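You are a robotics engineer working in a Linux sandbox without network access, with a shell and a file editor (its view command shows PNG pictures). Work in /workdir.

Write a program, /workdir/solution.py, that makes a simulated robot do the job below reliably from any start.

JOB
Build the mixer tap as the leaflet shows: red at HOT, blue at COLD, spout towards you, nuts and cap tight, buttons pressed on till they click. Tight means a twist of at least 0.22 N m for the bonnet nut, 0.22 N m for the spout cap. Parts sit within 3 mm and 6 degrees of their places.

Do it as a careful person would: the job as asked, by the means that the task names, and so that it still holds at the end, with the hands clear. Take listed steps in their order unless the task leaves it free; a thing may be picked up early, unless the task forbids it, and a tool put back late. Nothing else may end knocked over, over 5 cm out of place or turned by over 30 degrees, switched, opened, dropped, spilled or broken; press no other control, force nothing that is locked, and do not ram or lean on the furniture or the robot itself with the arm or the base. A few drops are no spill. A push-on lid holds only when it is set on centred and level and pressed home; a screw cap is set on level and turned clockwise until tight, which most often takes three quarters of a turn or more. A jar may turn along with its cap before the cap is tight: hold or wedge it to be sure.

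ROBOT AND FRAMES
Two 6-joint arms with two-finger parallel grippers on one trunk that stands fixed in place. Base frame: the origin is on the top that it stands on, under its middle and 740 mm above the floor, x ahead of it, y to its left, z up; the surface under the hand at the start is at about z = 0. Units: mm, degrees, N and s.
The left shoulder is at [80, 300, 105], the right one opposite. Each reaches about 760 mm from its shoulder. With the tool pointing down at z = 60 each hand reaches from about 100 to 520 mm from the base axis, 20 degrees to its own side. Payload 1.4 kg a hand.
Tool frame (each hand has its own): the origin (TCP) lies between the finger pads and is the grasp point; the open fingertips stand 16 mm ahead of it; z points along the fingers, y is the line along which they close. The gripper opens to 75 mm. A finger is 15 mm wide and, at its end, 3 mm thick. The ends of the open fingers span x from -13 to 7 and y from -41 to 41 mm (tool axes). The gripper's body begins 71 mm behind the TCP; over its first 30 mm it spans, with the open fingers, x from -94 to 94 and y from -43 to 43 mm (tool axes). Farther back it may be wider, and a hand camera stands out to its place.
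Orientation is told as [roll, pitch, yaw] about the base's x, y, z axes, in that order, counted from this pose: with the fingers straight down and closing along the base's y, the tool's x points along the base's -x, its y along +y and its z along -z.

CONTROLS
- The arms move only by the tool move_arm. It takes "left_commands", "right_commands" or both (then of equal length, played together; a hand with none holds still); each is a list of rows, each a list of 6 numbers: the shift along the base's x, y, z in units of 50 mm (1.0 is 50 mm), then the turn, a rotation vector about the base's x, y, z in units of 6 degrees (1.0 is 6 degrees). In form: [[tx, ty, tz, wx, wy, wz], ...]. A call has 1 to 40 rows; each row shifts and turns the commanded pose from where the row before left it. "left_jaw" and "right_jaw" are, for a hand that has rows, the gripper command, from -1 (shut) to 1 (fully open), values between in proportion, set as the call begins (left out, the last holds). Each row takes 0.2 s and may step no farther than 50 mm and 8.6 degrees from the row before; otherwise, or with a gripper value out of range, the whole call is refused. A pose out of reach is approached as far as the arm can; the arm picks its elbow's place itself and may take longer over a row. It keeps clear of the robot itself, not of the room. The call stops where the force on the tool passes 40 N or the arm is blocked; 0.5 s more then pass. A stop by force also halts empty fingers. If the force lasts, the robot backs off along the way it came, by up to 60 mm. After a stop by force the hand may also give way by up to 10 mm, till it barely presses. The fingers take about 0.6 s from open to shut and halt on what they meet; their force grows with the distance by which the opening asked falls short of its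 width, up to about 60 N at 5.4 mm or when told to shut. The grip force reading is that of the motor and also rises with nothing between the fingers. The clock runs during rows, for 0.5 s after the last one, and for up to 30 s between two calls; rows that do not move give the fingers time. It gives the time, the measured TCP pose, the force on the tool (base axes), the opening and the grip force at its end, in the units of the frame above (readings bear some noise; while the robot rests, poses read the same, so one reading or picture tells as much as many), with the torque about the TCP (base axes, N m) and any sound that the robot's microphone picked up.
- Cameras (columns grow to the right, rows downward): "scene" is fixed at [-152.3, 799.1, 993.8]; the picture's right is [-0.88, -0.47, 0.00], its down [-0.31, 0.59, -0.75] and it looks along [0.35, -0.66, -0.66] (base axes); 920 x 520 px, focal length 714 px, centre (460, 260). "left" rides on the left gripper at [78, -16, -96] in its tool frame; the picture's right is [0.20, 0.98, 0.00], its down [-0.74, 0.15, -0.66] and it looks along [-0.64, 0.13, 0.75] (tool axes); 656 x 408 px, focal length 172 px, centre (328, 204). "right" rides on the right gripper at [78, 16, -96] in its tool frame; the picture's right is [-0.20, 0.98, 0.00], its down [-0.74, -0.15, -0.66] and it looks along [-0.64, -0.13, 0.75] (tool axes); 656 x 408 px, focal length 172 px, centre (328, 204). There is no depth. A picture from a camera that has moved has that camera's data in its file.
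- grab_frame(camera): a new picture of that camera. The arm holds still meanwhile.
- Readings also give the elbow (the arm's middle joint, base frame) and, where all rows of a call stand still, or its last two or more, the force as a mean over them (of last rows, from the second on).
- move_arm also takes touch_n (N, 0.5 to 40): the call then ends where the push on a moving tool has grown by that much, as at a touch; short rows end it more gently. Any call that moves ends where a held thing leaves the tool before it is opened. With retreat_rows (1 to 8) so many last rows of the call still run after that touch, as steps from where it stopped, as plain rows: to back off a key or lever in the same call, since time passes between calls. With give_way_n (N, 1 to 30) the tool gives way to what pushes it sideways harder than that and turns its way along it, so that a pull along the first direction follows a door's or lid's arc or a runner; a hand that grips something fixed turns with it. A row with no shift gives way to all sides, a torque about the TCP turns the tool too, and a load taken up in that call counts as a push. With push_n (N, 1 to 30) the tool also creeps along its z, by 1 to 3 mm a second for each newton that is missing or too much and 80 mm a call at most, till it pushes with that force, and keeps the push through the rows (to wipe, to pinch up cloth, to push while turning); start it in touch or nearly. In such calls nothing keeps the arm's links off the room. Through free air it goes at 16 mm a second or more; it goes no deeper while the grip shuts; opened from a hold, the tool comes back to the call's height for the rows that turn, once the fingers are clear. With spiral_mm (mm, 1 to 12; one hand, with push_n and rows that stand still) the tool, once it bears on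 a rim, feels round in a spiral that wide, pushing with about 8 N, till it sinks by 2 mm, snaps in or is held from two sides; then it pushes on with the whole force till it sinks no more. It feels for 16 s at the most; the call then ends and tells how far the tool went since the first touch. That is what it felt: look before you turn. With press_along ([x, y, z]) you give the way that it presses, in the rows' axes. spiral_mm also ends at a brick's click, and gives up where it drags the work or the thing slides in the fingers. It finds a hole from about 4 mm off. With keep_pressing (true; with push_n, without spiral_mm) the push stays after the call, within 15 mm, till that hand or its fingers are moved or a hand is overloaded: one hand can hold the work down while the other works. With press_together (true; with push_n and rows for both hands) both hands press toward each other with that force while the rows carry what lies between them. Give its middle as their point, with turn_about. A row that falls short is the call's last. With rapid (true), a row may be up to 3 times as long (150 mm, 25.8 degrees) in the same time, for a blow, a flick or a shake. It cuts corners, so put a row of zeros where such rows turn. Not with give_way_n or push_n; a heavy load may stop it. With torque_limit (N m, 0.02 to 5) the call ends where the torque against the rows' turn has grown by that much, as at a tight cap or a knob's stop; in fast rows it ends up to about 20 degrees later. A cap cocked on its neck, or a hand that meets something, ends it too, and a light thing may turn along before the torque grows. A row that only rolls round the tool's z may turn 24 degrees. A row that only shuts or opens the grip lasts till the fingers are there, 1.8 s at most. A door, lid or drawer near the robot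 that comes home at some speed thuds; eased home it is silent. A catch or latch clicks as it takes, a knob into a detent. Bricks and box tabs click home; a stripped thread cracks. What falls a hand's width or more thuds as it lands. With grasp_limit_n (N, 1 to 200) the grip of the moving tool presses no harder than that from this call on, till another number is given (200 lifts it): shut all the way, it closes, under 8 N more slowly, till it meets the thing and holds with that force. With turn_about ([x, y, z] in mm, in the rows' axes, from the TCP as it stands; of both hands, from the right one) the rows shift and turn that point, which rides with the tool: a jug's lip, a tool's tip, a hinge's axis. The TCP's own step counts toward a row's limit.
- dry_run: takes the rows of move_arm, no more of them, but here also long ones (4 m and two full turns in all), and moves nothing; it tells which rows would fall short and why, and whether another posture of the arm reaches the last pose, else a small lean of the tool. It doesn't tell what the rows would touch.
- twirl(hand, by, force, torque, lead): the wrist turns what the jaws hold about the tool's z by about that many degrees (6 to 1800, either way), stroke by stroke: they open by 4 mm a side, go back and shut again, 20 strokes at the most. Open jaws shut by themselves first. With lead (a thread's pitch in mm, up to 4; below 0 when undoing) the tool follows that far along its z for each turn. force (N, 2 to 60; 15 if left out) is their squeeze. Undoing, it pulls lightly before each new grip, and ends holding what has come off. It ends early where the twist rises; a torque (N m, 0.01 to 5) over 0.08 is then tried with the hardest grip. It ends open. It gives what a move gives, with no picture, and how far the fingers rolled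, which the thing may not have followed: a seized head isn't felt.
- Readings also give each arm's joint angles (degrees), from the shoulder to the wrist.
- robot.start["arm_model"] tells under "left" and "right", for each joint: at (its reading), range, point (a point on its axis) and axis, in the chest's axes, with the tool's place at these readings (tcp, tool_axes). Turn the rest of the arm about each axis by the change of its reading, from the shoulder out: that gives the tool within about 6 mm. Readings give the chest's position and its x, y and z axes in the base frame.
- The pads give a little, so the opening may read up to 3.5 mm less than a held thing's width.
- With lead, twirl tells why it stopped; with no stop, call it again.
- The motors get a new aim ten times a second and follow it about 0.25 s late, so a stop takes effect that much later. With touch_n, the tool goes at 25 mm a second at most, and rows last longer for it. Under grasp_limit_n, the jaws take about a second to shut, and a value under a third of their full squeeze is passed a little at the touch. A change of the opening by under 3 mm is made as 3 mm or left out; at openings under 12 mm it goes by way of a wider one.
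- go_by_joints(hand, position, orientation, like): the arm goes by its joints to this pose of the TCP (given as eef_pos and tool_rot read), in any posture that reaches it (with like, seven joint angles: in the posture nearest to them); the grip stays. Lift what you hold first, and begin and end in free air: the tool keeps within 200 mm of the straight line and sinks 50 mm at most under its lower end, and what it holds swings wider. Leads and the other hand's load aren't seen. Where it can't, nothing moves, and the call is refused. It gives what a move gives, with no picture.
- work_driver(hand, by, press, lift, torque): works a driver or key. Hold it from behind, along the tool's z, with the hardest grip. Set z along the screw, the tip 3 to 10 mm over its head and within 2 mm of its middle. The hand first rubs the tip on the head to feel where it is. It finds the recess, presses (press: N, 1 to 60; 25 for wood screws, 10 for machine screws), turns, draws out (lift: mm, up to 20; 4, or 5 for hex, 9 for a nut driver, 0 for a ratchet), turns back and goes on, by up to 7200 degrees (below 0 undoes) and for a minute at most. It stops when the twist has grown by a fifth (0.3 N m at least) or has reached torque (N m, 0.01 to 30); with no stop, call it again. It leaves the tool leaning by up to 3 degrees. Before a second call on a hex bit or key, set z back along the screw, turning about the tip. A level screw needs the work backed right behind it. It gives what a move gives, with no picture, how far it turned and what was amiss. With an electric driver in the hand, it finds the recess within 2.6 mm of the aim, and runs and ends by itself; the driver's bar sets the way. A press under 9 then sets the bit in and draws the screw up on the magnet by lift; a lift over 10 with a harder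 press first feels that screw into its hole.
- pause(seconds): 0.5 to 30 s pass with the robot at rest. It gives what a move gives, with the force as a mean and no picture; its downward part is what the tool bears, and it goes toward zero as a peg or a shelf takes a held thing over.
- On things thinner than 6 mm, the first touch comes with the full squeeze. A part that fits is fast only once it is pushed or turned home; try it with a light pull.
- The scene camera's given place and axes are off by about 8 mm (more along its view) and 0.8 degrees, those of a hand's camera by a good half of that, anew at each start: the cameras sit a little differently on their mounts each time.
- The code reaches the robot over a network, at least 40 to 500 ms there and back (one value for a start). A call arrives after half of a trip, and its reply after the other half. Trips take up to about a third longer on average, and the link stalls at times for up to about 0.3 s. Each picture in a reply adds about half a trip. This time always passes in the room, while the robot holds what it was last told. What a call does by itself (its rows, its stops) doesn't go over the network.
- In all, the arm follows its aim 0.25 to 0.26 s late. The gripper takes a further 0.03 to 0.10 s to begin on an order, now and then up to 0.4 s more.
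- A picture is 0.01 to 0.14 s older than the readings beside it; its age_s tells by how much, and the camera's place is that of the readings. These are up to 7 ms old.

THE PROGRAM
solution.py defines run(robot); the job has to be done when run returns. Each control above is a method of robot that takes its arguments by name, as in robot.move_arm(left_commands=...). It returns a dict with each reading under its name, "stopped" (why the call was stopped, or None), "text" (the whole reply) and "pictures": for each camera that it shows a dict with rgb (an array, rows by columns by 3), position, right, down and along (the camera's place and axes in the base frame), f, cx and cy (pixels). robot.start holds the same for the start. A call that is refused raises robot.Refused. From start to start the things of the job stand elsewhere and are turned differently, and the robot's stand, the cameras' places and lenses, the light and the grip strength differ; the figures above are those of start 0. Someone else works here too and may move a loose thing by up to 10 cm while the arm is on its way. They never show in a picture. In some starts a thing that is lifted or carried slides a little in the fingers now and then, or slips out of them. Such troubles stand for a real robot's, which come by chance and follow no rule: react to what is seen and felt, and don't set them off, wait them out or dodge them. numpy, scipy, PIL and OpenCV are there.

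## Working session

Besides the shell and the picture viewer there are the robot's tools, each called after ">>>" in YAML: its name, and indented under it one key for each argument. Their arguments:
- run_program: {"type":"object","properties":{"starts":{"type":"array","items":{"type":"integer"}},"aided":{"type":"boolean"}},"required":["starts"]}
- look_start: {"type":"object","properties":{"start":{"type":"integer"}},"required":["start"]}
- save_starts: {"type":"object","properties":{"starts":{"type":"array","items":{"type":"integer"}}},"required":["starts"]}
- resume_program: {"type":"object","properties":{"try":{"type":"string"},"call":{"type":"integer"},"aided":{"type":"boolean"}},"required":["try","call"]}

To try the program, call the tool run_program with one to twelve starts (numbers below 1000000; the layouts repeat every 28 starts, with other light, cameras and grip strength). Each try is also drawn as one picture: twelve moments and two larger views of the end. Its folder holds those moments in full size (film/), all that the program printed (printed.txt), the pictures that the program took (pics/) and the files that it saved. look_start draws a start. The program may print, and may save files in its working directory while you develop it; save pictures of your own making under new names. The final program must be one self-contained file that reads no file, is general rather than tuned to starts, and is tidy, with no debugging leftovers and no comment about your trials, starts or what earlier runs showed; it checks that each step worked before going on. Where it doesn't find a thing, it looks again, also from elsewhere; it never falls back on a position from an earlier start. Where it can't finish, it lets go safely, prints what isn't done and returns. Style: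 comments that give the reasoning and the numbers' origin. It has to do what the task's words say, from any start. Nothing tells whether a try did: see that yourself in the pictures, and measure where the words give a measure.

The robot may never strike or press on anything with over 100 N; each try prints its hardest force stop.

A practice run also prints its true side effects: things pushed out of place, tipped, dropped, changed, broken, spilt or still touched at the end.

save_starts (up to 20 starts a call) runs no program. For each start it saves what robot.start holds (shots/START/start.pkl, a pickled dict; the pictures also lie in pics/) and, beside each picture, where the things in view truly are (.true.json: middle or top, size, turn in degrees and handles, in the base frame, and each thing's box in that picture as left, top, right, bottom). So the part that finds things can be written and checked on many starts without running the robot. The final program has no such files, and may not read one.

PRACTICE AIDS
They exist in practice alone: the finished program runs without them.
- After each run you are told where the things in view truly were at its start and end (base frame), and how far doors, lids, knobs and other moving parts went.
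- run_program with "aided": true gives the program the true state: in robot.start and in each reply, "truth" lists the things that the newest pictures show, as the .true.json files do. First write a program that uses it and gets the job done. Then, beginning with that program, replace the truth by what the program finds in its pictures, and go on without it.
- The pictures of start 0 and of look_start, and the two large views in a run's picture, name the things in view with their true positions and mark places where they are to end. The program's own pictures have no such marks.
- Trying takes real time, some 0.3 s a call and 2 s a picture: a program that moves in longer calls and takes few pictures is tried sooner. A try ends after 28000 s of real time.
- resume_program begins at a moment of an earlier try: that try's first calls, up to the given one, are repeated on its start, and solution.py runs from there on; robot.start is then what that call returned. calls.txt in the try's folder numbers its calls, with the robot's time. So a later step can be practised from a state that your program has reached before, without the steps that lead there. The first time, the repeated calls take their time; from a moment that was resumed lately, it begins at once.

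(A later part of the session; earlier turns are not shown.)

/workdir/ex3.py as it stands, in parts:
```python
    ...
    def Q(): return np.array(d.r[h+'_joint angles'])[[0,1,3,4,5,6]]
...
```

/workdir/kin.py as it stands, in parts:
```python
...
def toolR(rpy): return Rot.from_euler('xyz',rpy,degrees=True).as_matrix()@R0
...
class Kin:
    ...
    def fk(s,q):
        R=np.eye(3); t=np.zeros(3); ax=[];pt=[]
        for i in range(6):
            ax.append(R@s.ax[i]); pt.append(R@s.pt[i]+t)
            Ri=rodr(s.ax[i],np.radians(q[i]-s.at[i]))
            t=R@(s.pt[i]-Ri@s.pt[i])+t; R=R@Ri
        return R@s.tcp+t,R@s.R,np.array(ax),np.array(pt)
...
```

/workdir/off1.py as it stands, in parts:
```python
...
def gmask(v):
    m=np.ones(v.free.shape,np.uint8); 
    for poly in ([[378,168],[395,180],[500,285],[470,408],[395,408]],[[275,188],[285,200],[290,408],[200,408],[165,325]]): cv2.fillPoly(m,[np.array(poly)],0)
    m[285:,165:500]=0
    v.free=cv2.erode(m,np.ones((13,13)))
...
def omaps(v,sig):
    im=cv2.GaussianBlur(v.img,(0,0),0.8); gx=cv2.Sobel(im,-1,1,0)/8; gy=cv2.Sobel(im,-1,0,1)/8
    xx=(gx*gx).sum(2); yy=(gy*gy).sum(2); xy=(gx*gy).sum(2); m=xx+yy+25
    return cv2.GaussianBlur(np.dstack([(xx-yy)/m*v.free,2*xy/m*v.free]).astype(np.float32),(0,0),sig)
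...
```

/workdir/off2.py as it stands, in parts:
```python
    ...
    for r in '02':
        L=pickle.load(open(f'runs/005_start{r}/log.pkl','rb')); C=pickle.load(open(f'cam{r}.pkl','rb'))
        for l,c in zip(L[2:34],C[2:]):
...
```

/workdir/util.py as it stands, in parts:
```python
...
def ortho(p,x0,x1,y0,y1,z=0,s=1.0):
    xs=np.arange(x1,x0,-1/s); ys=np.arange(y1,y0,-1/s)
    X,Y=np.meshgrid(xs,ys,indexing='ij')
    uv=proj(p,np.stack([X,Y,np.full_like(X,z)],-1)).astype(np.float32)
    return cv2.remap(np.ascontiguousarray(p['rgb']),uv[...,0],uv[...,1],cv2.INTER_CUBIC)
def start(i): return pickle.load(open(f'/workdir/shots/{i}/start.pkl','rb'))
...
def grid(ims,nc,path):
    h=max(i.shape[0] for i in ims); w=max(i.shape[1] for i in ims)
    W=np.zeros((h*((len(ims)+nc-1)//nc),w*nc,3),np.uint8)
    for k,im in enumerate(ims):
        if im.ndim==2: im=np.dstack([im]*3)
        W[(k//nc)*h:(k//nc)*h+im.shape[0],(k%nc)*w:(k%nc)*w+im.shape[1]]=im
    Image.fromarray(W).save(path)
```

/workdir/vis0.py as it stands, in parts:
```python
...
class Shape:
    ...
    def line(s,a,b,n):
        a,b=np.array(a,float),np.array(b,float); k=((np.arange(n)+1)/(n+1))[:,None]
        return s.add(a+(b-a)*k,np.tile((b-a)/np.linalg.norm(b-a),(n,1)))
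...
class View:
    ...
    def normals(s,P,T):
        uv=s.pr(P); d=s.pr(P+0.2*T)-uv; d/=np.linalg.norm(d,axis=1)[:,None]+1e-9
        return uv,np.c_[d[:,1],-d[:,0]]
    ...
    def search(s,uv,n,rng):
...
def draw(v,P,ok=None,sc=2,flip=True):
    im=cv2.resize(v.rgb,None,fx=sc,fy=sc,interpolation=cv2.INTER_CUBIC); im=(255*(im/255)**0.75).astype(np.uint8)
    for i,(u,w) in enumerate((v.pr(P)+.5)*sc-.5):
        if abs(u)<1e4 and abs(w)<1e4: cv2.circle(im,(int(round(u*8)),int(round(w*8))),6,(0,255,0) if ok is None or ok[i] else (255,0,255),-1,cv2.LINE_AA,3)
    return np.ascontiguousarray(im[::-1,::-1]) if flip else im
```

```bash
cd /workdir
python3 - <<'E'
from util import *
L=pickle.load(open('runs/005_start0/log.pkl','rb'))
J=[l for l in L if l['tag']=='jaw']
print([l['r']['right_gripper_width'] for l in J])
ims=[]
for p in [J[0]['pic'],J[2]['pic'],J[3]['pic'],L[-5]['pic']]:
    im=cv2.resize(p['rgb'][160:380,150:510],None,fx=2.5,fy=2.5,interpolation=cv2.INTER_CUBIC); im=np.clip(255*(im/170)**0.6,0,255).astype(np.uint8)
    for u in range(160,510,20): cv2.putText(im,'|'+str(u),(int((u-150+.5)*2.5)-2,12),0,0.4,(0,255,0))
    for v in range(180,380,20): cv2.putText(im,'-'+str(v),(0,int((v-160+.5)*2.5)+4),0,0.4,(0,255,0))
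    ims.append(im)
grid(ims,2,'v/a.png')
E
```

```text
[0.0, 19.1, 37.0, 75.0]
```

View /workdir/v/a.png

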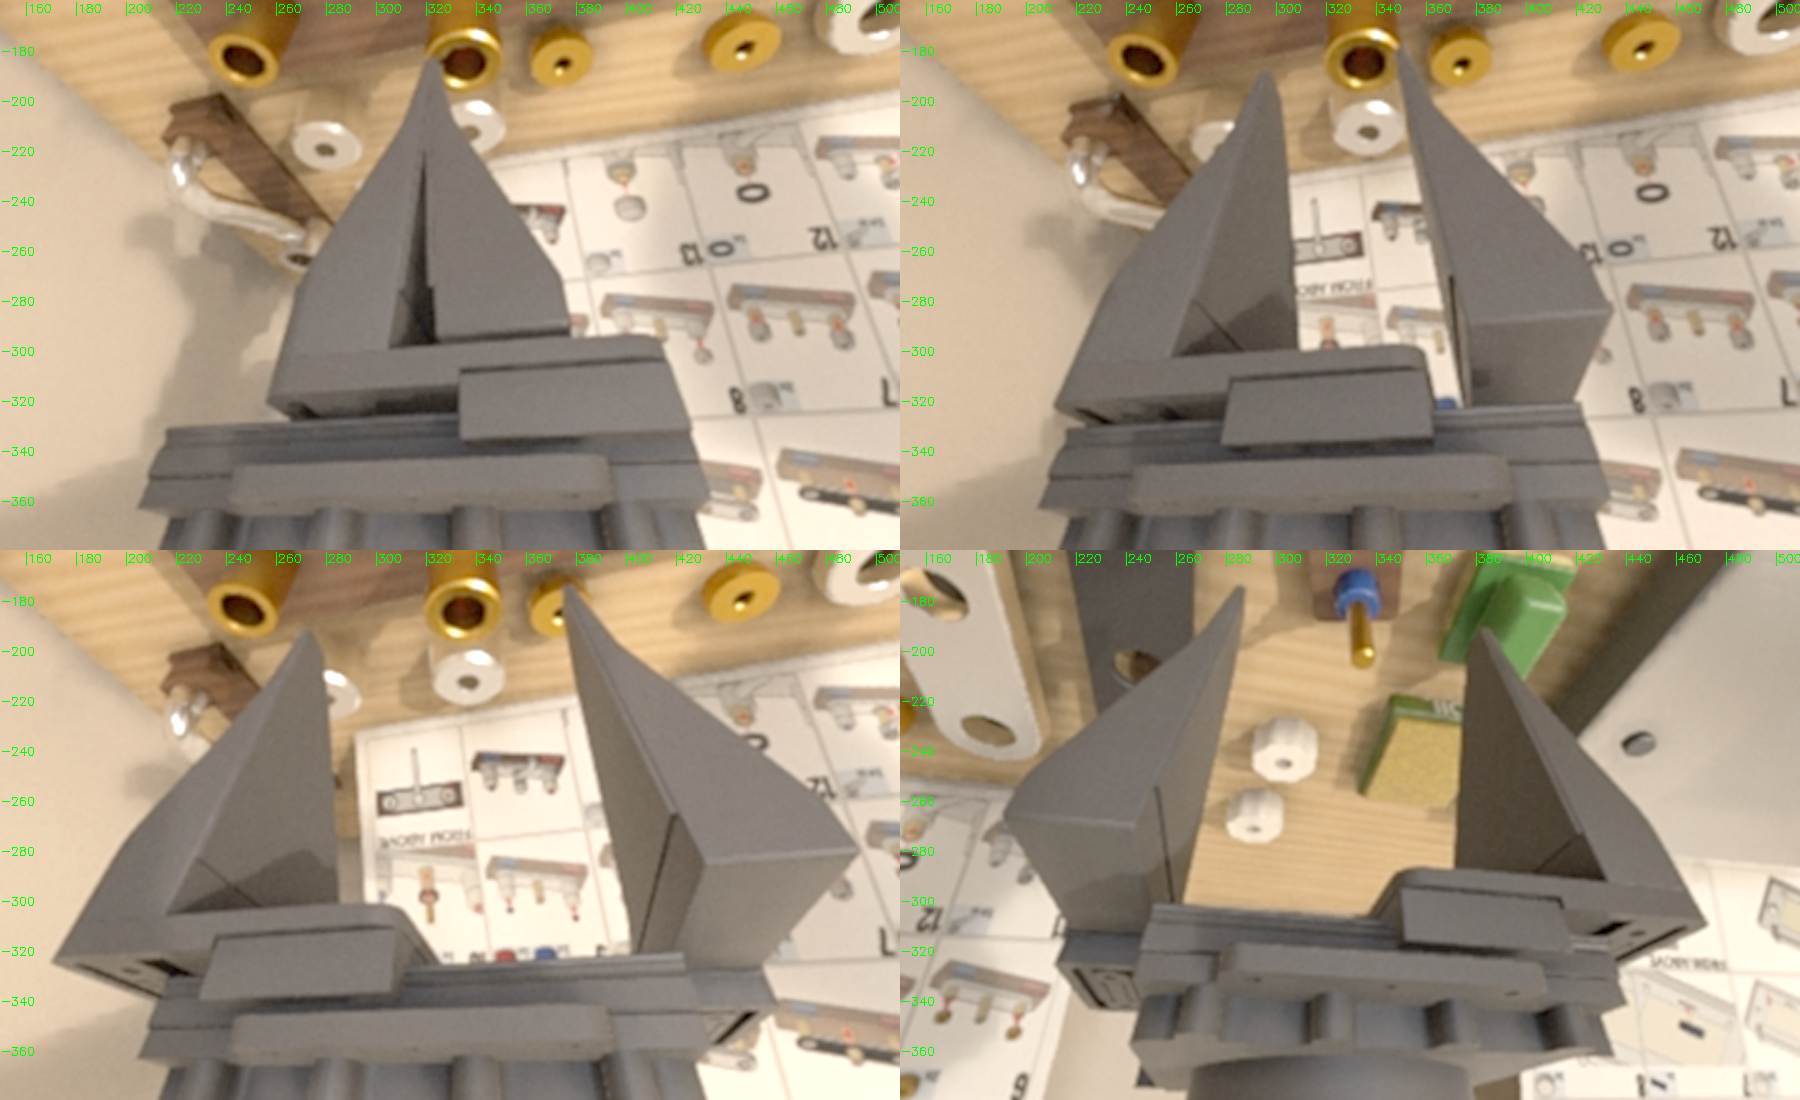

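```bash
cd /workdir; cat > off4.py <<'E'
from off2 import *
def toolview(pic,h):
    # nominal mount (tool frame), mirrored for the left hand
    v=View(pic); s=1 if h=='right' else -1
    al=np.array([-.6423,-.1332*s,.755]); rt=np.array([-.2031*s,.9792,0]); al/=np.linalg.norm(al); rt-=al*(rt@al); rt/=np.linalg.norm(rt)
    v.R=np.c_[rt,np.cross(al,rt),al]; v.t=np.array([77.8,16.1*s,-96.]); v.R0,v.t0=v.R.copy(),v.t.copy(); return v
L=pickle.load(open('runs/005_start0/log.pkl','rb')); J=[l for l in L if l['tag']=='jaw']
v=toolview(J[3]['pic'],'right'); v.t=v.t+[-5.7,3.3,3.5]; v.R=Rot.from_rotvec([.66,.57,-.09],degrees=True).as_matrix()@v.R
def rayd(u): return v.R@np.r_[(np.array(u)-v.c)/v.f,1]
def tri(a,b,s):
    A=np.c_[rayd(a),-rayd(b)]; k=np.linalg.lstsq(A,np.array([0,s*19.,0]),rcond=None)[0]; X=v.t+rayd(a)*k[0]; X[1]=s*X[1]-37.5; return X
def pl(a,s): d=rayd(a); X=v.t+d*(s*37.5-v.t[1])/d[1]; X[1]=0; return X
print('tipB',tri((377,174),(349.5,178),1),pl((376,174),1),'tipA',tri((272,192),(295,188),-1),pl((273,192),-1))
print('B',tri((396,200),(364,205),1),tri((477,258),(425,262),1),tri((492,280),(434,284),1),pl((380,195),1),pl((404,302),1),'near',pl((433,284),1))
print('A',tri((256,213),(281,209),-1),tri((200,280),(234,276),-1),tri((172,324),(212,321),-1),pl((278,200),-1),pl((284,300),-1),'near',pl((217,304),-1))
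print('B base far',tri((460,341),(420,341),1))
E
python3 off4.py
```

```text
tipB [ 5.   1.6 11.5] [8.4 0.  6.4] tipA [ 1.8  3.5 15.5] [ 4.9  0.  10.4]
B [  0.1   7.8 -12.5] [  2.2  26.3 -54.7] [  2.3  25.9 -63.4] [-0.2  0.  -5.3] [-26.3   0.  -58.9] near [ 21.    0.  -71.1]
A [-0.7 11.4 -4.3] [  1.1  24.  -52.5] [  1.2  25.  -71.3] [-4.   0.  11.7] [-49.3   0.  -45.1] near [  9.4   0.  -67.8]
B base far [-48.4  25.2 -70.8]
```

```bash
cd /workdir; cat > off5.py <<'E'
from off2 import *
def toolview(pic,h):
    v=View(pic); s=1 if h=='right' else -1
    al=np.array([-.6423,-.1332*s,.755]); rt=np.array([-.2031*s,.9792,0]); al/=np.linalg.norm(al); rt-=al*(rt@al); rt/=np.linalg.norm(rt)
    v.R=np.c_[rt,np.cross(al,rt),al]; v.t=np.array([77.8,16.1*s,-96.]); v.R0,v.t0=v.R.copy(),v.t.copy(); return v
F=dict(af0=-5.,af1=-49.,bf0=-5.,bf1=-30.,ox0=2.,oy0=3.,ox1=1.,oy1=9.,oz1=-9.,ox2=2.,oy2=25.,ax3=2.,ay3=25.,bx3=2.,by3=26.,bz3=-63.,az3=-70.,tx=2.,tz=15.,bn0=3.,bn1=4.)
def fing(F,w,h):
    S=Shape(); m=1 if h=='right' else -1
    for s,k in ((-1,'a'),(1,'b')):
        p=lambda x,y,z:(x,m*s*(w/2+y),z)
        if w>25: S.line(p(F[k+'f0'],0,10),p(F[k+'f1'],0,-45),14)
        S.line(p(F['ox0'],F['oy0'],15),p(F['ox1'],F['oy1'],F['oz1']),10).line(p(F['ox1'],F['oy1'],F['oz1']),p(F['ox2'],F['oy2'],-52),14)
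        S.line(p(F['ox2'],F['oy2'],-53),p(F[k+'x3'],F[k+'y3'],F[k+'z3']),6)
        S.line(p(F['tx'],0.3,F['tz']),p(F['tx'],2.3,F['tz']),3)
        if k=='b' and w>25: S.line(p(F['bx3'],3,F['bz3']),p(F['bx3'],F['by3'],F['bz3']),0)
    return S
if __name__=='__main__':
    groups=[]
    for i in range(28):
        s=start(i)
        for h in ('right','left'):
            g=[(toolview(s['pictures'][h],h),75.,h)]
            if i in (0,2):
                L=pickle.load(open(f'runs/005_start{i}/log.pkl','rb'))
                g+=[(toolview(l['pic'],h),l['r'][h+'_gripper_width'],h) for k,l in enumerate(L) if l['cam']==h and (l['tag']=='jaw' or k%8==0)]
            groups.append(g)
    free=list(F); free.remove('bn0'); free.remove('bn1'); N=len(groups); X=np.zeros((N,6))
    def setx(g,x):
        for v,w,h in g: v.R=Rot.from_rotvec(x[3:]/200).as_matrix()@v.R0; v.t=v.t0+x[:3]
    def init():
      rs=np.random.default_rng(0)
      for i,g in enumerate(groups):
        v,w,h=g[0]; M=omaps(v,1.0); S=fing(F,w,h); setx(g,np.zeros(6)); uv,n=v.normals(S.P,S.T)
        C=rs.normal(size=(6000,3))*4.5
        u=v.pr(S.P[None]-C[:,None]).astype(np.float32); m=cv2.remap(M,u[...,0],u[...,1],1)
        sc=m[...,0]@(n[:,0]**2-n[:,1]**2)+m[...,1]@(2*n[:,0]*n[:,1]); X[i]=np.r_[C[sc.argmax()],0,0,0]; setx(g,X[i])
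    init()
    for it,rng in enumerate((6,5,4,4,3,3,-1,4,3,3,2,2,2,2)):
        if rng<0: init(); continue
        H=np.zeros((6*N+len(free),)*2); b=np.zeros(len(H)); tot=[]; fr=[]
        for i,g in enumerate(groups):
          for v,w,h in g:
            S=fing(F,w,h); P=S.P; uv,n=v.normals(P,S.T); off,gg=v.search(uv,n,rng); wt=np.clip((gg-2)/5,0,1)/(1+(off/(0.3*rng))**2)*4
            J=[((v.pr(P,Rot.from_rotvec(e[3:]/200).as_matrix()@v.R,v.t+e[:3])-uv)*n).sum(1)/.01 for e in np.eye(6)*.01]
            J+=[((v.pr(fing(F|{k:F[k]+.01},w,h).P)-uv)*n).sum(1)/.01 for k in free]
            J=np.array(J).T; idx=np.r_[6*i:6*i+6,6*N:len(H)]; H[np.ix_(idx,idx)]+=(J.T*wt)@J; b[idx]+=(J.T*wt)@off; tot+=list(np.abs(off[gg>4])); fr.append(np.mean(np.abs(off)<.7))
        pri=np.tile(1/np.array([3.5]*3+[1.6]*3)**2,N); H+=np.diag(np.r_[pri,np.full(len(free),.5)]); b[:6*N]-=pri*X.ravel()
        x=np.linalg.solve(H,b); X+=x[:6*N].reshape(-1,6)
        for g,xx in zip(groups,X): setx(g,xx)
        for j,k in enumerate(free): F[k]+=x[6*N+j]
    print(np.median(tot),np.sort(fr)[:10].round(2),{k:round(float(a),2) for k,a in F.items()})
    print(X[0::2].mean(0),X[0::2].std(0),X[1::2].mean(0),X[1::2].std(0),X[0],X[4])
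    ims=[]
    for v,w,h in [groups[0][0],groups[1][0],groups[0][6],groups[0][7]]:
        S=fing(F,w,h); uv,n=v.normals(S.P,S.T); off,g=v.search(uv,n,2); ims.append(draw(v,S.P,np.abs(off)<.6,2.5,False)[400:870,380:1280])
    grid(ims,2,'v/a.png')
E
time python3 off5.py
```

```text
0.13550615 [0.5 0.5 0.6 0.6 0.7 0.7 0.8 0.9 0.9 0.9] {'af0': -7.93, 'af1': -48.83, 'bf0': -13.11, 'bf1': -41.14, 'ox0': 7.77, 'oy0': 0.64, 'ox1': 7.36, 'oy1': 6.64, 'oz1': -16.08, 'ox2': 5.82, 'oy2': 23.46, 'ax3': 5.54, 'ay3': 23.32, 'bx3': 6.88, 'by3': 25.01, 'bz3': -63.15, 'az3': -70.03, 'tx': 6.1, 'tz': 12.38, 'bn0': 3.0, 'bn1': 4.0}
[ 0.4 -0.1 -2.9  0.5 -0.1 -0.1] [3.6 2.9 4.  1.1 0.9 0.7] [-0.4  1.  -1.8 -0.3 -0.2  0.3] [4.7 3.1 3.8 0.9 0.9 0.8] [-4.2  3.4  4.6  2.7  1.4  0.6] [-1.8 -2.8 -1.8 -2.2 -1.6 -1.4]
real	0m12.318s
user	0m16.771s
sys	0m1.077s
```

View /workdir/v/a.png

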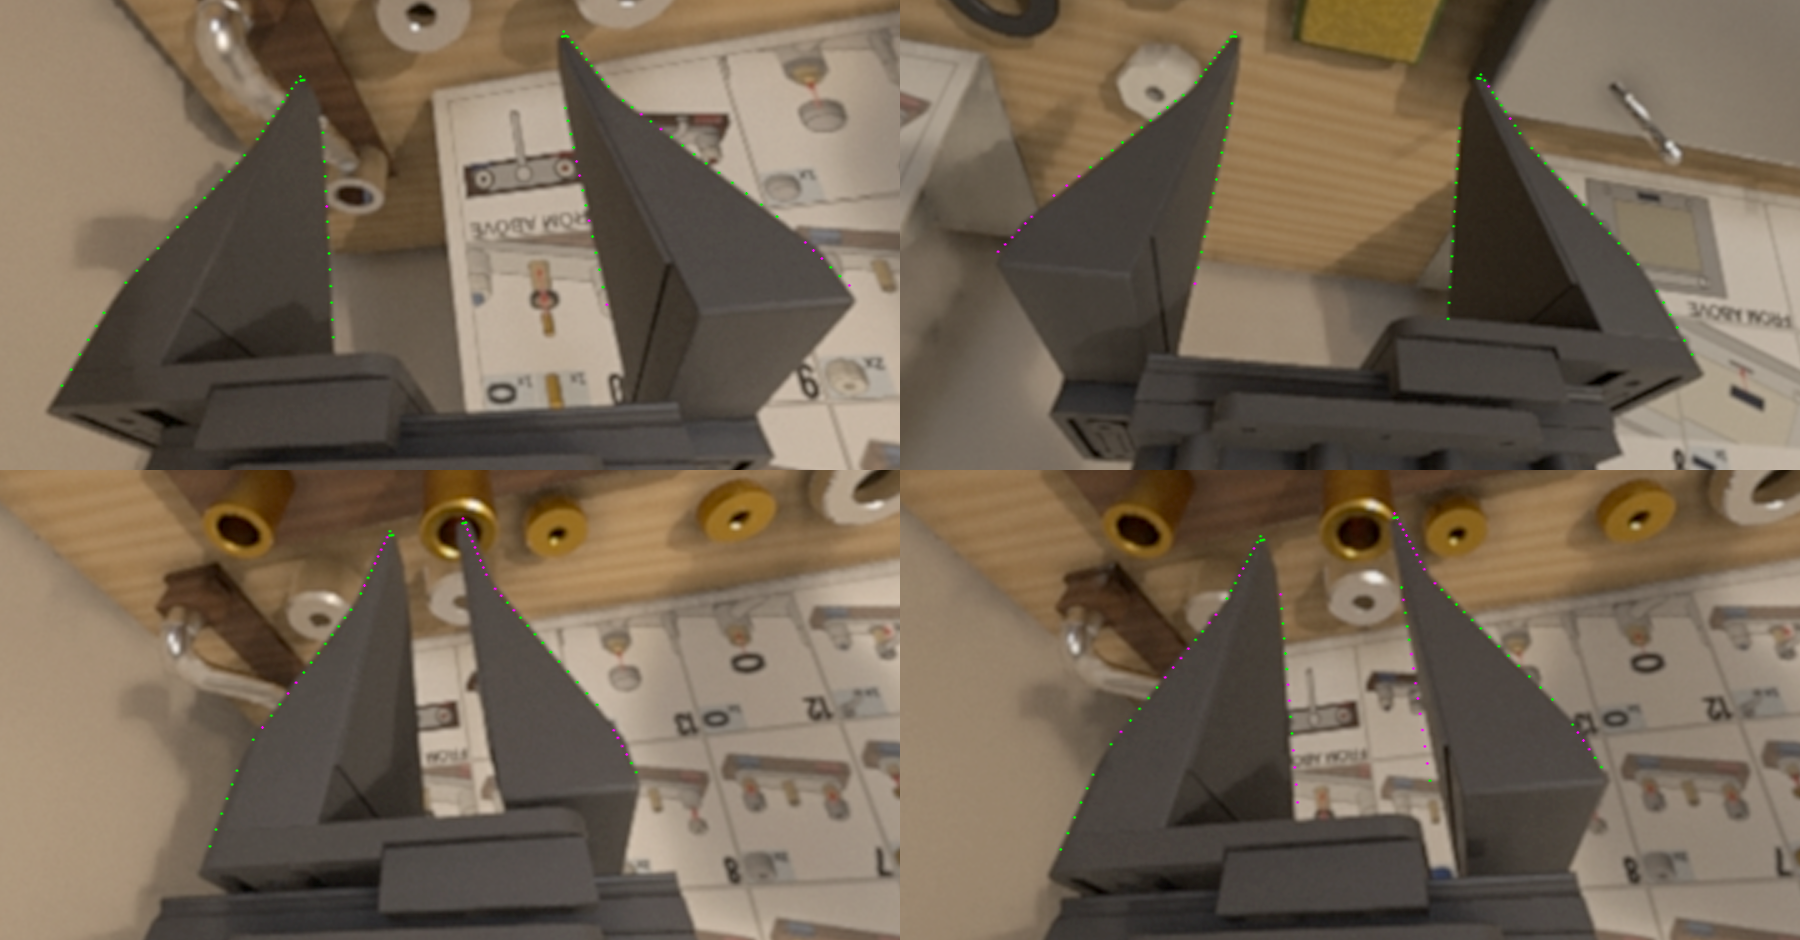

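```bash
cd /workdir; python3 - <<'E'
s=open('off5.py').read()
s=s.replace("F=dict(af0","F={'af0': -7.93, 'af1': -48.83, 'bf0': -13.11, 'bf1': -41.14, 'ox0': 7.77, 'oy0': 1.64, 'ox1': 7.36, 'oy1': 7.0, 'oz1': -13.08, 'ox2': 5.82, 'oy2': 23.46, 'ax3': 5.54, 'ay3': 23.32, 'bx3': 6.88, 'by3': 25.01, 'bz3': -60.15, 'az3': -67.03, 'tx': 6.1, 'tz': 15.38, 'bn0': 3.0, 'bn1': 4.0,'oz2':-49.}\n_=dict(af0")
s=s.replace("F['oy2'],-52)","F['oy2'],F['oz2'])").replace("F['oy2'],-53)","F['oy2'],F['oz2'])").replace("np.full(len(free),.5)","np.full(len(free),.05)").replace("(6,5,4,4,3,3,-1,4,3,3,2,2,2,2)","(4,3,3,2,2,2,-1,4,3,3,2,2,2,2,2,2,2,2)").replace("size=(6000,3)","size=(30000,3)").replace("[3.5]*3+[1.6]*3","[3.5]*3+[1.2]*3").replace("0,10),p(F[k+'f1'],0,-45)","0,8),p(F[k+'f1'],0,-40)")
open('off5.py','w').write(s)
E
python3 off5.py; cat > off6.py <<'E'
from off2 import *
G,V=pickle.load(open('ba.pkl','rb'))
items=[]
for r in '02':
    L=pickle.load(open(f'runs/005_start{r}/log.pkl','rb'))
    for l,c in zip(L[2:34],[v for v in V if v[2]==r]):
        v=View(l['pic']); gmask(v); v.R,v.t=c[:2]; l['run']=r; items.append((v,l))
def orth(v,x0,x1,y0,y1,z,s):
    return ortho(dict(rgb=v.rgb,right=v.R[:,0],down=v.R[:,1],along=v.R[:,2],position=v.t,cx=327.5,cy=203.5,f=172),x0,x1,y0,y1,z,s)
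if __name__=='__main__':
    ims=[]
    for r in (0,32):
        st=np.array([orth(v,50,700,-560,300,0,1.) for v,l in items[r:r+26]]); ok=np.array([orth(type('A',(),dict(rgb=np.dstack([v.free*255]*3),R=v.R,t=v.t)),50,700,-560,300,0,1.)[...,0]>200 for v,l in items[r:r+26]])
        im=np.nan_to_num(np.nanmedian(np.where(ok[...,None],st,np.nan),0)); im=(255*(im/255)**.7).astype(np.uint8)
        for x in range(100,700,50): cv2.putText(im,'-'+str(x),(0,(700-x)+4),0,0.4,(0,255,0))
        for y in range(-550,300,50): cv2.putText(im,'|'+str(y),((300-y)-1,645),0,0.4,(0,255,0))
        ims.append(im)
    grid(ims,2,'v/a.png')
E
python3 off6.py 2>/dev/null
```

```text
0.1208147 [0.5 0.5 0.6 0.7 0.7 0.7 0.9 0.9 0.9 0.9] {'af0': -11.59, 'af1': -46.91, 'bf0': -15.06, 'bf1': -39.42, 'ox0': 7.54, 'oy0': 1.44, 'ox1': 7.2, 'oy1': 6.74, 'oz1': -13.25, 'ox2': 6.14, 'oy2': 23.02, 'ax3': 5.06, 'ay3': 23.98, 'bx3': 7.02, 'by3': 25.1, 'bz3': -59.03, 'az3': -66.96, 'tx': 5.73, 'tz': 15.5, 'bn0': 3.0, 'bn1': 4.0, 'oz2': -49.11}
[ 0.4 -0.  -0.6  0.3  0.  -0.1] [3.6 3.  4.  1.1 0.9 0.6] [-0.4  0.9  0.6 -0.1 -0.   0.2] [4.7 3.1 3.8 0.9 0.8 0.7] [-4.1  3.4  6.9  2.5  1.5  0.7] [-1.8 -2.8  0.5 -2.3 -1.4 -1.4]
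```

View /workdir/v/a.png

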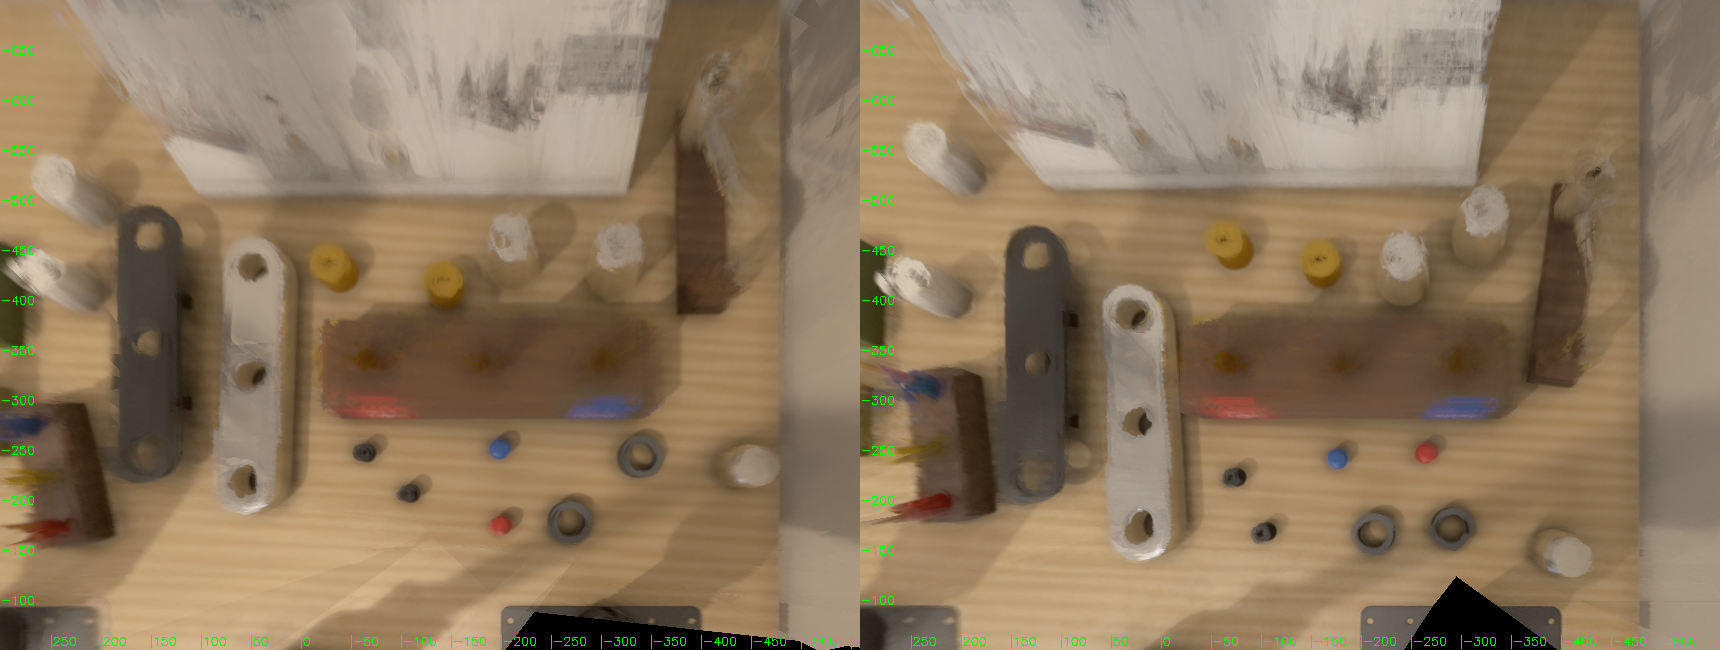

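```bash
cd /workdir
python3 - <<'E' 2>/dev/null
from off6 import *
# plane sweep on the wall: planes y=const
def wallim(v,y):
    xs=np.arange(800,200,-2.); zs=np.arange(200,-40,-2.); X,Z=np.meshgrid(xs,zs)
    P=np.stack([X,np.full_like(X,y),Z],-1); uv=v.pr(P).astype(np.float32)
    ok=cv2.remap(v.free,uv[...,0],uv[...,1],0)*(((P-v.t)@v.R[:,2])>20)
    return np.where(ok[...,None]>0,cv2.remap(v.rgb,uv[...,0],uv[...,1],1),np.nan)
ims=[]
for r in (0,32):
  for y in (-480,-490,-500,-515,-540):
    st=np.array([wallim(v,y) for v,l in items[r:r+26]]); im=np.nan_to_num(np.nanmean(st,0))
    im=cv2.resize(np.clip((im-40)*2,0,255).astype(np.uint8),None,fx=2,fy=2); cv2.putText(im,str(y),(5,20),0,.6,(0,255,0)); cv2.line(im,(0,200),(20,200),(0,255,0)); ims.append(im)
grid([ims[i//2+5*(i%2)] for i in range(10)],2,'v/a.png')
E
```

```text
(no output)
```

View /workdir/v/a.png

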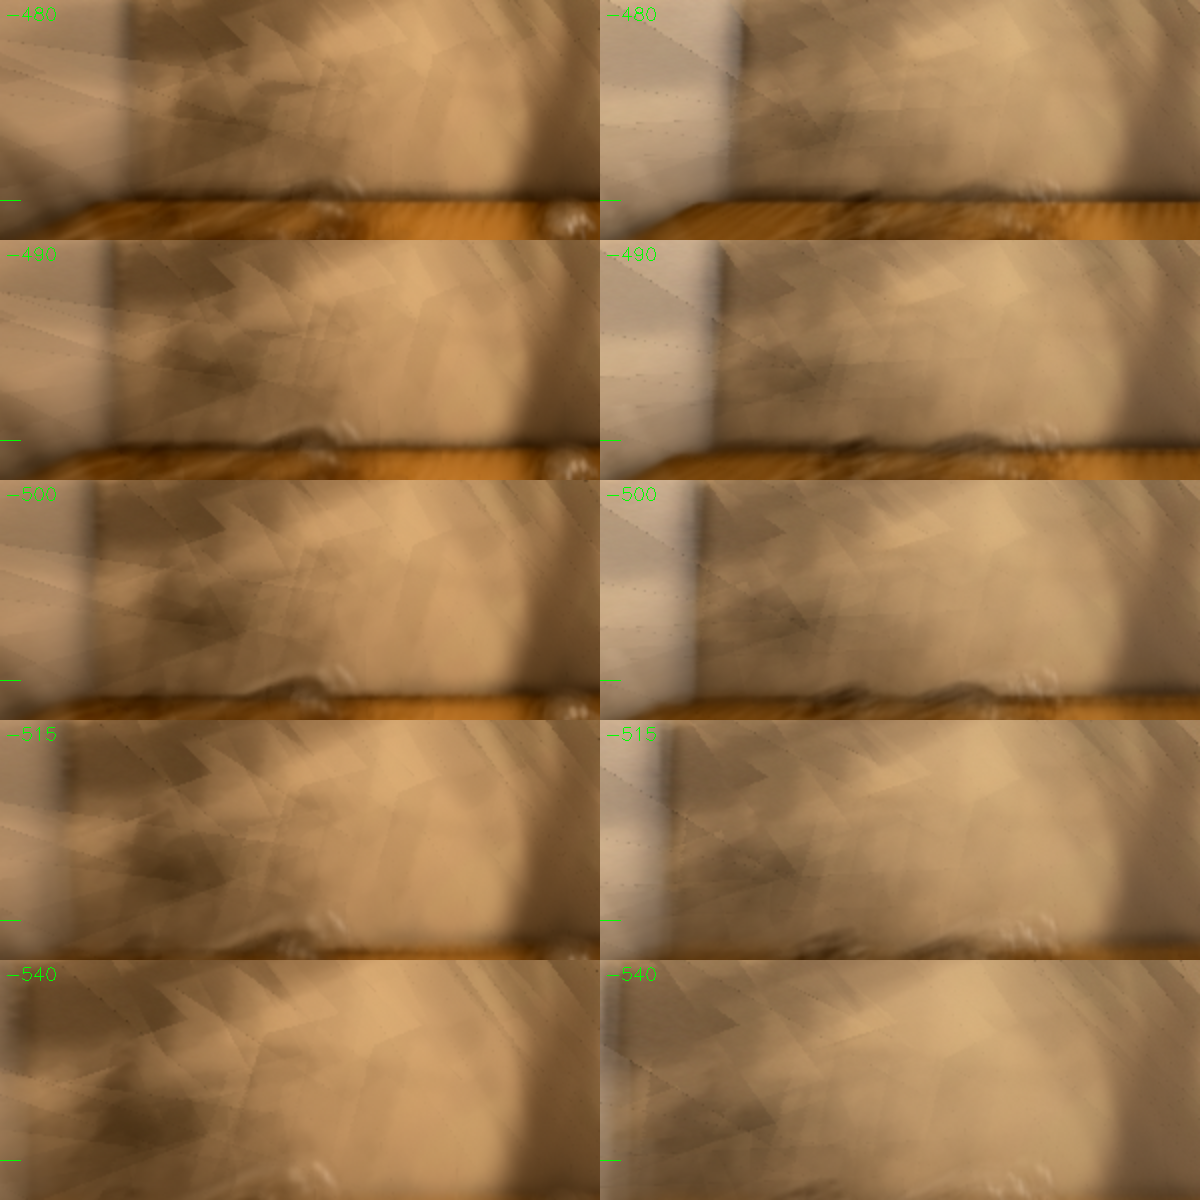

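```bash
cd /workdir
python3 - <<'E'
from util import *; from kin import *
np.set_printoptions(precision=4)
for h in ('right','left'):
    T=[];W=[];P=[];Pc=[];Q=[];Qc=[]
    for i in range(28):
        s=start(i); pic=s['pictures'][h]; Rr=toolR(s[h+'_tool_rot']); Rc=np.array([pic['right'],pic['down'],pic['along']]).T
        T.append((np.array(pic['position'])-s[h+'_eef_pos'])@Rr); W.append(Rr.T@Rc); P.append(s[h+'_eef_pos']); Pc.append(pic['position']); Q.append(s[h+'_joint angles']); Qc.append(s['arm_model'][h]['at'])
    print(np.mean(T,0),np.std(T,0)); print(np.mean(W,0).T,np.std(W,0).max()); print(np.std(P,0),np.std(Pc,0),np.std(Q,0),np.std(Qc,0),np.std(np.array(Q)-Qc,0))
    m=start(0)['arm_model'][h]
    K0=Kin(m)
    print([ (K0.fk(np.array(start(i)['arm_model'][h]['at'])[[0,1,3,4,5,6]])[0]-np.array(start(i)['arm_model'][h]['tcp'])-[0,0,105]).round(1).tolist() for i in range(1,8)])
    print([ (K0.fk(np.array(start(i)[h+'_joint angles'])[[0,1,3,4,5,6]])[0]-np.array(start(i)[h+'_eef_pos'])).round(1).tolist() for i in range(1,8)])
E
```

```text
[ 78.0131  16.5258 -95.5962] [1.5115 0.8232 1.2103]
[[-0.2029  0.9792 -0.0001]
 [-0.7387 -0.1531 -0.6564]
 [-0.6428 -0.1331  0.7544]] 0.0011338057639760243
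[0.2737 0.3516 0.1682] [1.5546 0.9532 1.2222] [0.0383 0.05   0.     0.0557 0.049  0.0688 0.2465] [0.0217 0.0275 0.     0.0463 0.0434 0.0539 0.2415] [0.0294 0.03   0.     0.0285 0.0268 0.0304 0.0316]
[[-0.1, -0.0, 0.0], [-0.1, -0.0, 0.0], [-0.0, -0.1, 0.0], [-0.1, -0.0, 0.0], [-0.1, -0.0, 0.1], [-0.1, -0.0, 0.0], [-0.1, -0.0, 0.0]]
[[0.1, 0.0, 0.4], [0.3, -0.2, 0.2], [0.3, -0.3, -0.2], [-0.1, -0.3, 0.1], [-0.2, 0.4, 0.3], [-0.1, -0.2, 0.2], [-0.1, 0.2, -0.0]]
[ 78.3142 -16.4106 -96.6565] [0.7055 0.6564 0.1745]
[[ 0.2028  0.9792 -0.0002]
 [-0.7387  0.1529 -0.6565]
 [-0.6428  0.1333  0.7544]] 0.0010268075685768868
[0.5066 0.2777 6.8662] [0.8167 0.6732 6.8698] [0.0452 0.1448 0.     1.7485 1.6354 0.0758 0.0618] [0.0237 0.1362 0.     1.7462 1.6324 0.0655 0.0632] [0.0318 0.0279 0.     0.027  0.0266 0.0281 0.0265]
[[-0.1, -0.0, -0.0], [-0.1, -0.1, -0.0], [-0.0, 0.0, 0.1], [-0.0, -0.1, 0.0], [0.0, 0.0, -0.0], [-0.0, -0.0, -0.0], [-0.0, -0.0, 0.0]]
[[-0.1, -0.1, -0.2], [0.1, -0.2, -0.3], [0.1, 0.3, 0.3], [-0.0, -0.2, 0.2], [-0.0, -0.2, -0.1], [0.0, -0.1, -0.1], [0.0, -0.3, 0.1]]
```

```bash
cd /workdir; mkdir -p src; cat > src/10_base.py <<'E'
"""Builds the mixer tap of the leaflet."""
import cv2
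import numpy as np
from scipy.spatial.transform import Rotation

UP = np.array([0.0, 0.0, 1.0])
RAD = np.pi / 180
TOOL_DOWN = np.diag([-1.0, 1.0, -1.0])  # the tool's axes at roll = pitch = yaw = 0
JOINTS = [0, 1, 3, 4, 5, 6]             # the third of the seven listed joints never moves


class Trouble(Exception):
    """A step did not work; the message says what is amiss."""


def turn(degrees):
    """The matrix of a rotation vector given in degrees."""
    angle = np.linalg.norm(degrees)
    if angle < 1e-9:
        return np.eye(3)
    x, y, z = np.asarray(degrees) / angle
    k = np.array([[0, -z, y], [z, 0, -x], [-y, x, 0]])
    return np.eye(3) + np.sin(angle * RAD) * k + (1 - np.cos(angle * RAD)) * k @ k


def turn_of(matrix):
    return Rotation.from_matrix(matrix).as_rotvec(degrees=True)


def attitude(yaw, lean=0.0):
    """Tool axes: fingers down, leaning about their closing line (tips away from the camera)."""
    return turn(yaw * UP) @ turn([0, -lean, 0]) @ TOOL_DOWN


def heading(axes):
    """Yaw of a frame's y axis, which for the tool is its closing line."""
    return np.arctan2(-axes[0, 1], axes[1, 1]) / RAD


def twists(axes, points):
    """6 x n: the motions (shift at the origin, spin) of one degree about each axis."""
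    spin = np.asarray(axes) * RAD
    return np.hstack([np.cross(points, spin), spin]).T


def free_twists(point, axes=np.eye(3)):
    """6 x 6: shifts of 1 mm along the axes, then turns of one degree about them."""
    return np.hstack([np.vstack([axes, np.zeros((3, 3))]), twists(axes.T, point)])


class Chain:
    """The arm as its motors believe it to be (robot.start["arm_model"])."""

    def __init__(self, model, chest):
        self.home = np.array(model["at"])[JOINTS]
        self.limits = np.array(model["range"])[JOINTS]
        self.points = np.array(model["point"])[JOINTS] + chest
        axes = np.array(model["axis"])[JOINTS]
        self.axes = axes / np.linalg.norm(axes, axis=1)[:, None]
        self.tcp = np.array(model["tcp"]) + chest
        self.tool = Rotation.from_matrix(np.array(model["tool_axes"]).T).as_matrix()

    def forward(self, q):
        """TCP, tool axes, and each joint's axis and a point on it."""
        spin, shift = np.eye(3), np.zeros(3)
        axes, points = np.empty((6, 3)), np.empty((6, 3))
        for i in range(6):
            axes[i], points[i] = spin @ self.axes[i], spin @ self.points[i] + shift
            spin = spin @ turn(self.axes[i] * (q[i] - self.home[i]))
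            shift = points[i] - spin @ self.points[i]
        return spin @ self.tcp + shift, spin @ self.tool, axes, points

    def inverse(self, p, R, q):
        """Joint angles for a pose by damped Newton steps from q, and whether they reach it."""
        for _ in range(30):
            at, tool, axes, points = self.forward(q)
            error = np.r_[p - at, 3 * turn_of(R @ tool.T)]  # a degree weighs as 3 mm
            if np.linalg.norm(error) < 0.02:
                return q, True
            jacobian = np.vstack([np.cross(axes, at - points).T * RAD, 3 * axes.T])
            step = np.linalg.solve(jacobian.T @ jacobian + 0.003 * np.eye(6), jacobian.T @ error)
            q = q + step * min(1.0, 25 / np.abs(step).max())
        return q, False

    def margin(self, q):
        """Degrees to the nearest end stop."""
        return min((q - self.limits[:, 0]).min(), (self.limits[:, 1] - q).min())
E
cat > ex4.py <<'E'
import pickle
def run(robot):
    log=[]; r=robot.start
    cmd={h:(np.array(r[h+'_eef_pos']),Rotation.from_euler('xyz',r[h+'_tool_rot'],degrees=True).as_matrix()@TOOL_DOWN) for h in('left','right')}
    def go(h,p,R,still=3,**kw):
        dp=np.array(p)-cmd[h][0]; dr=turn_of(R@cmd[h][1].T); n=int(max(1,np.ceil(np.linalg.norm(dp)/40),np.ceil(np.linalg.norm(dr)/8)))
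        r=robot.move_arm(**{h+'_commands':[np.r_[dp/n/50,dr/n/6].tolist()]*n+[[0]*6]*still},**kw); cmd[h]=(np.array(p,float),R)
        if r['stopped'] or 'reach' in r['text']: print(p,r['stopped'],'reach' in r['text'])
        return r
    def look(h,p,yaw,lean):
        r=go(h,p,attitude(yaw,lean)); g=robot.grab_frame(camera=h); log.append(dict(cam=h,pic=g['pictures'][h],truth=g.get('truth'),r=r))
    go('right',[380,-280,150],attitude(0,5),0)
    for a in [((330,-200,155),0,5),((330,-90,155),45,8),((400,-20,150),25,25),((220,-60,150),20,0),((190,-220,150),10,0),((210,-370,150),-20,0),((340,-370,150),-15,5),((450,-340,150),-10,20),((430,-190,155),10,20)]: look('right',*a)
    go('right',[250,-330,150],attitude(0,0),0)
    for a in [((300,60,140),-50,10),((200,190,140),-10,0),((330,200,140),0,5),((470,170,140),-10,20)]: look('left',*a)
    pickle.dump((robot.start,log),open('log.pkl','wb'))
E
cat src/10_base.py ex4.py > solution.py
```

```text
(no output)
```

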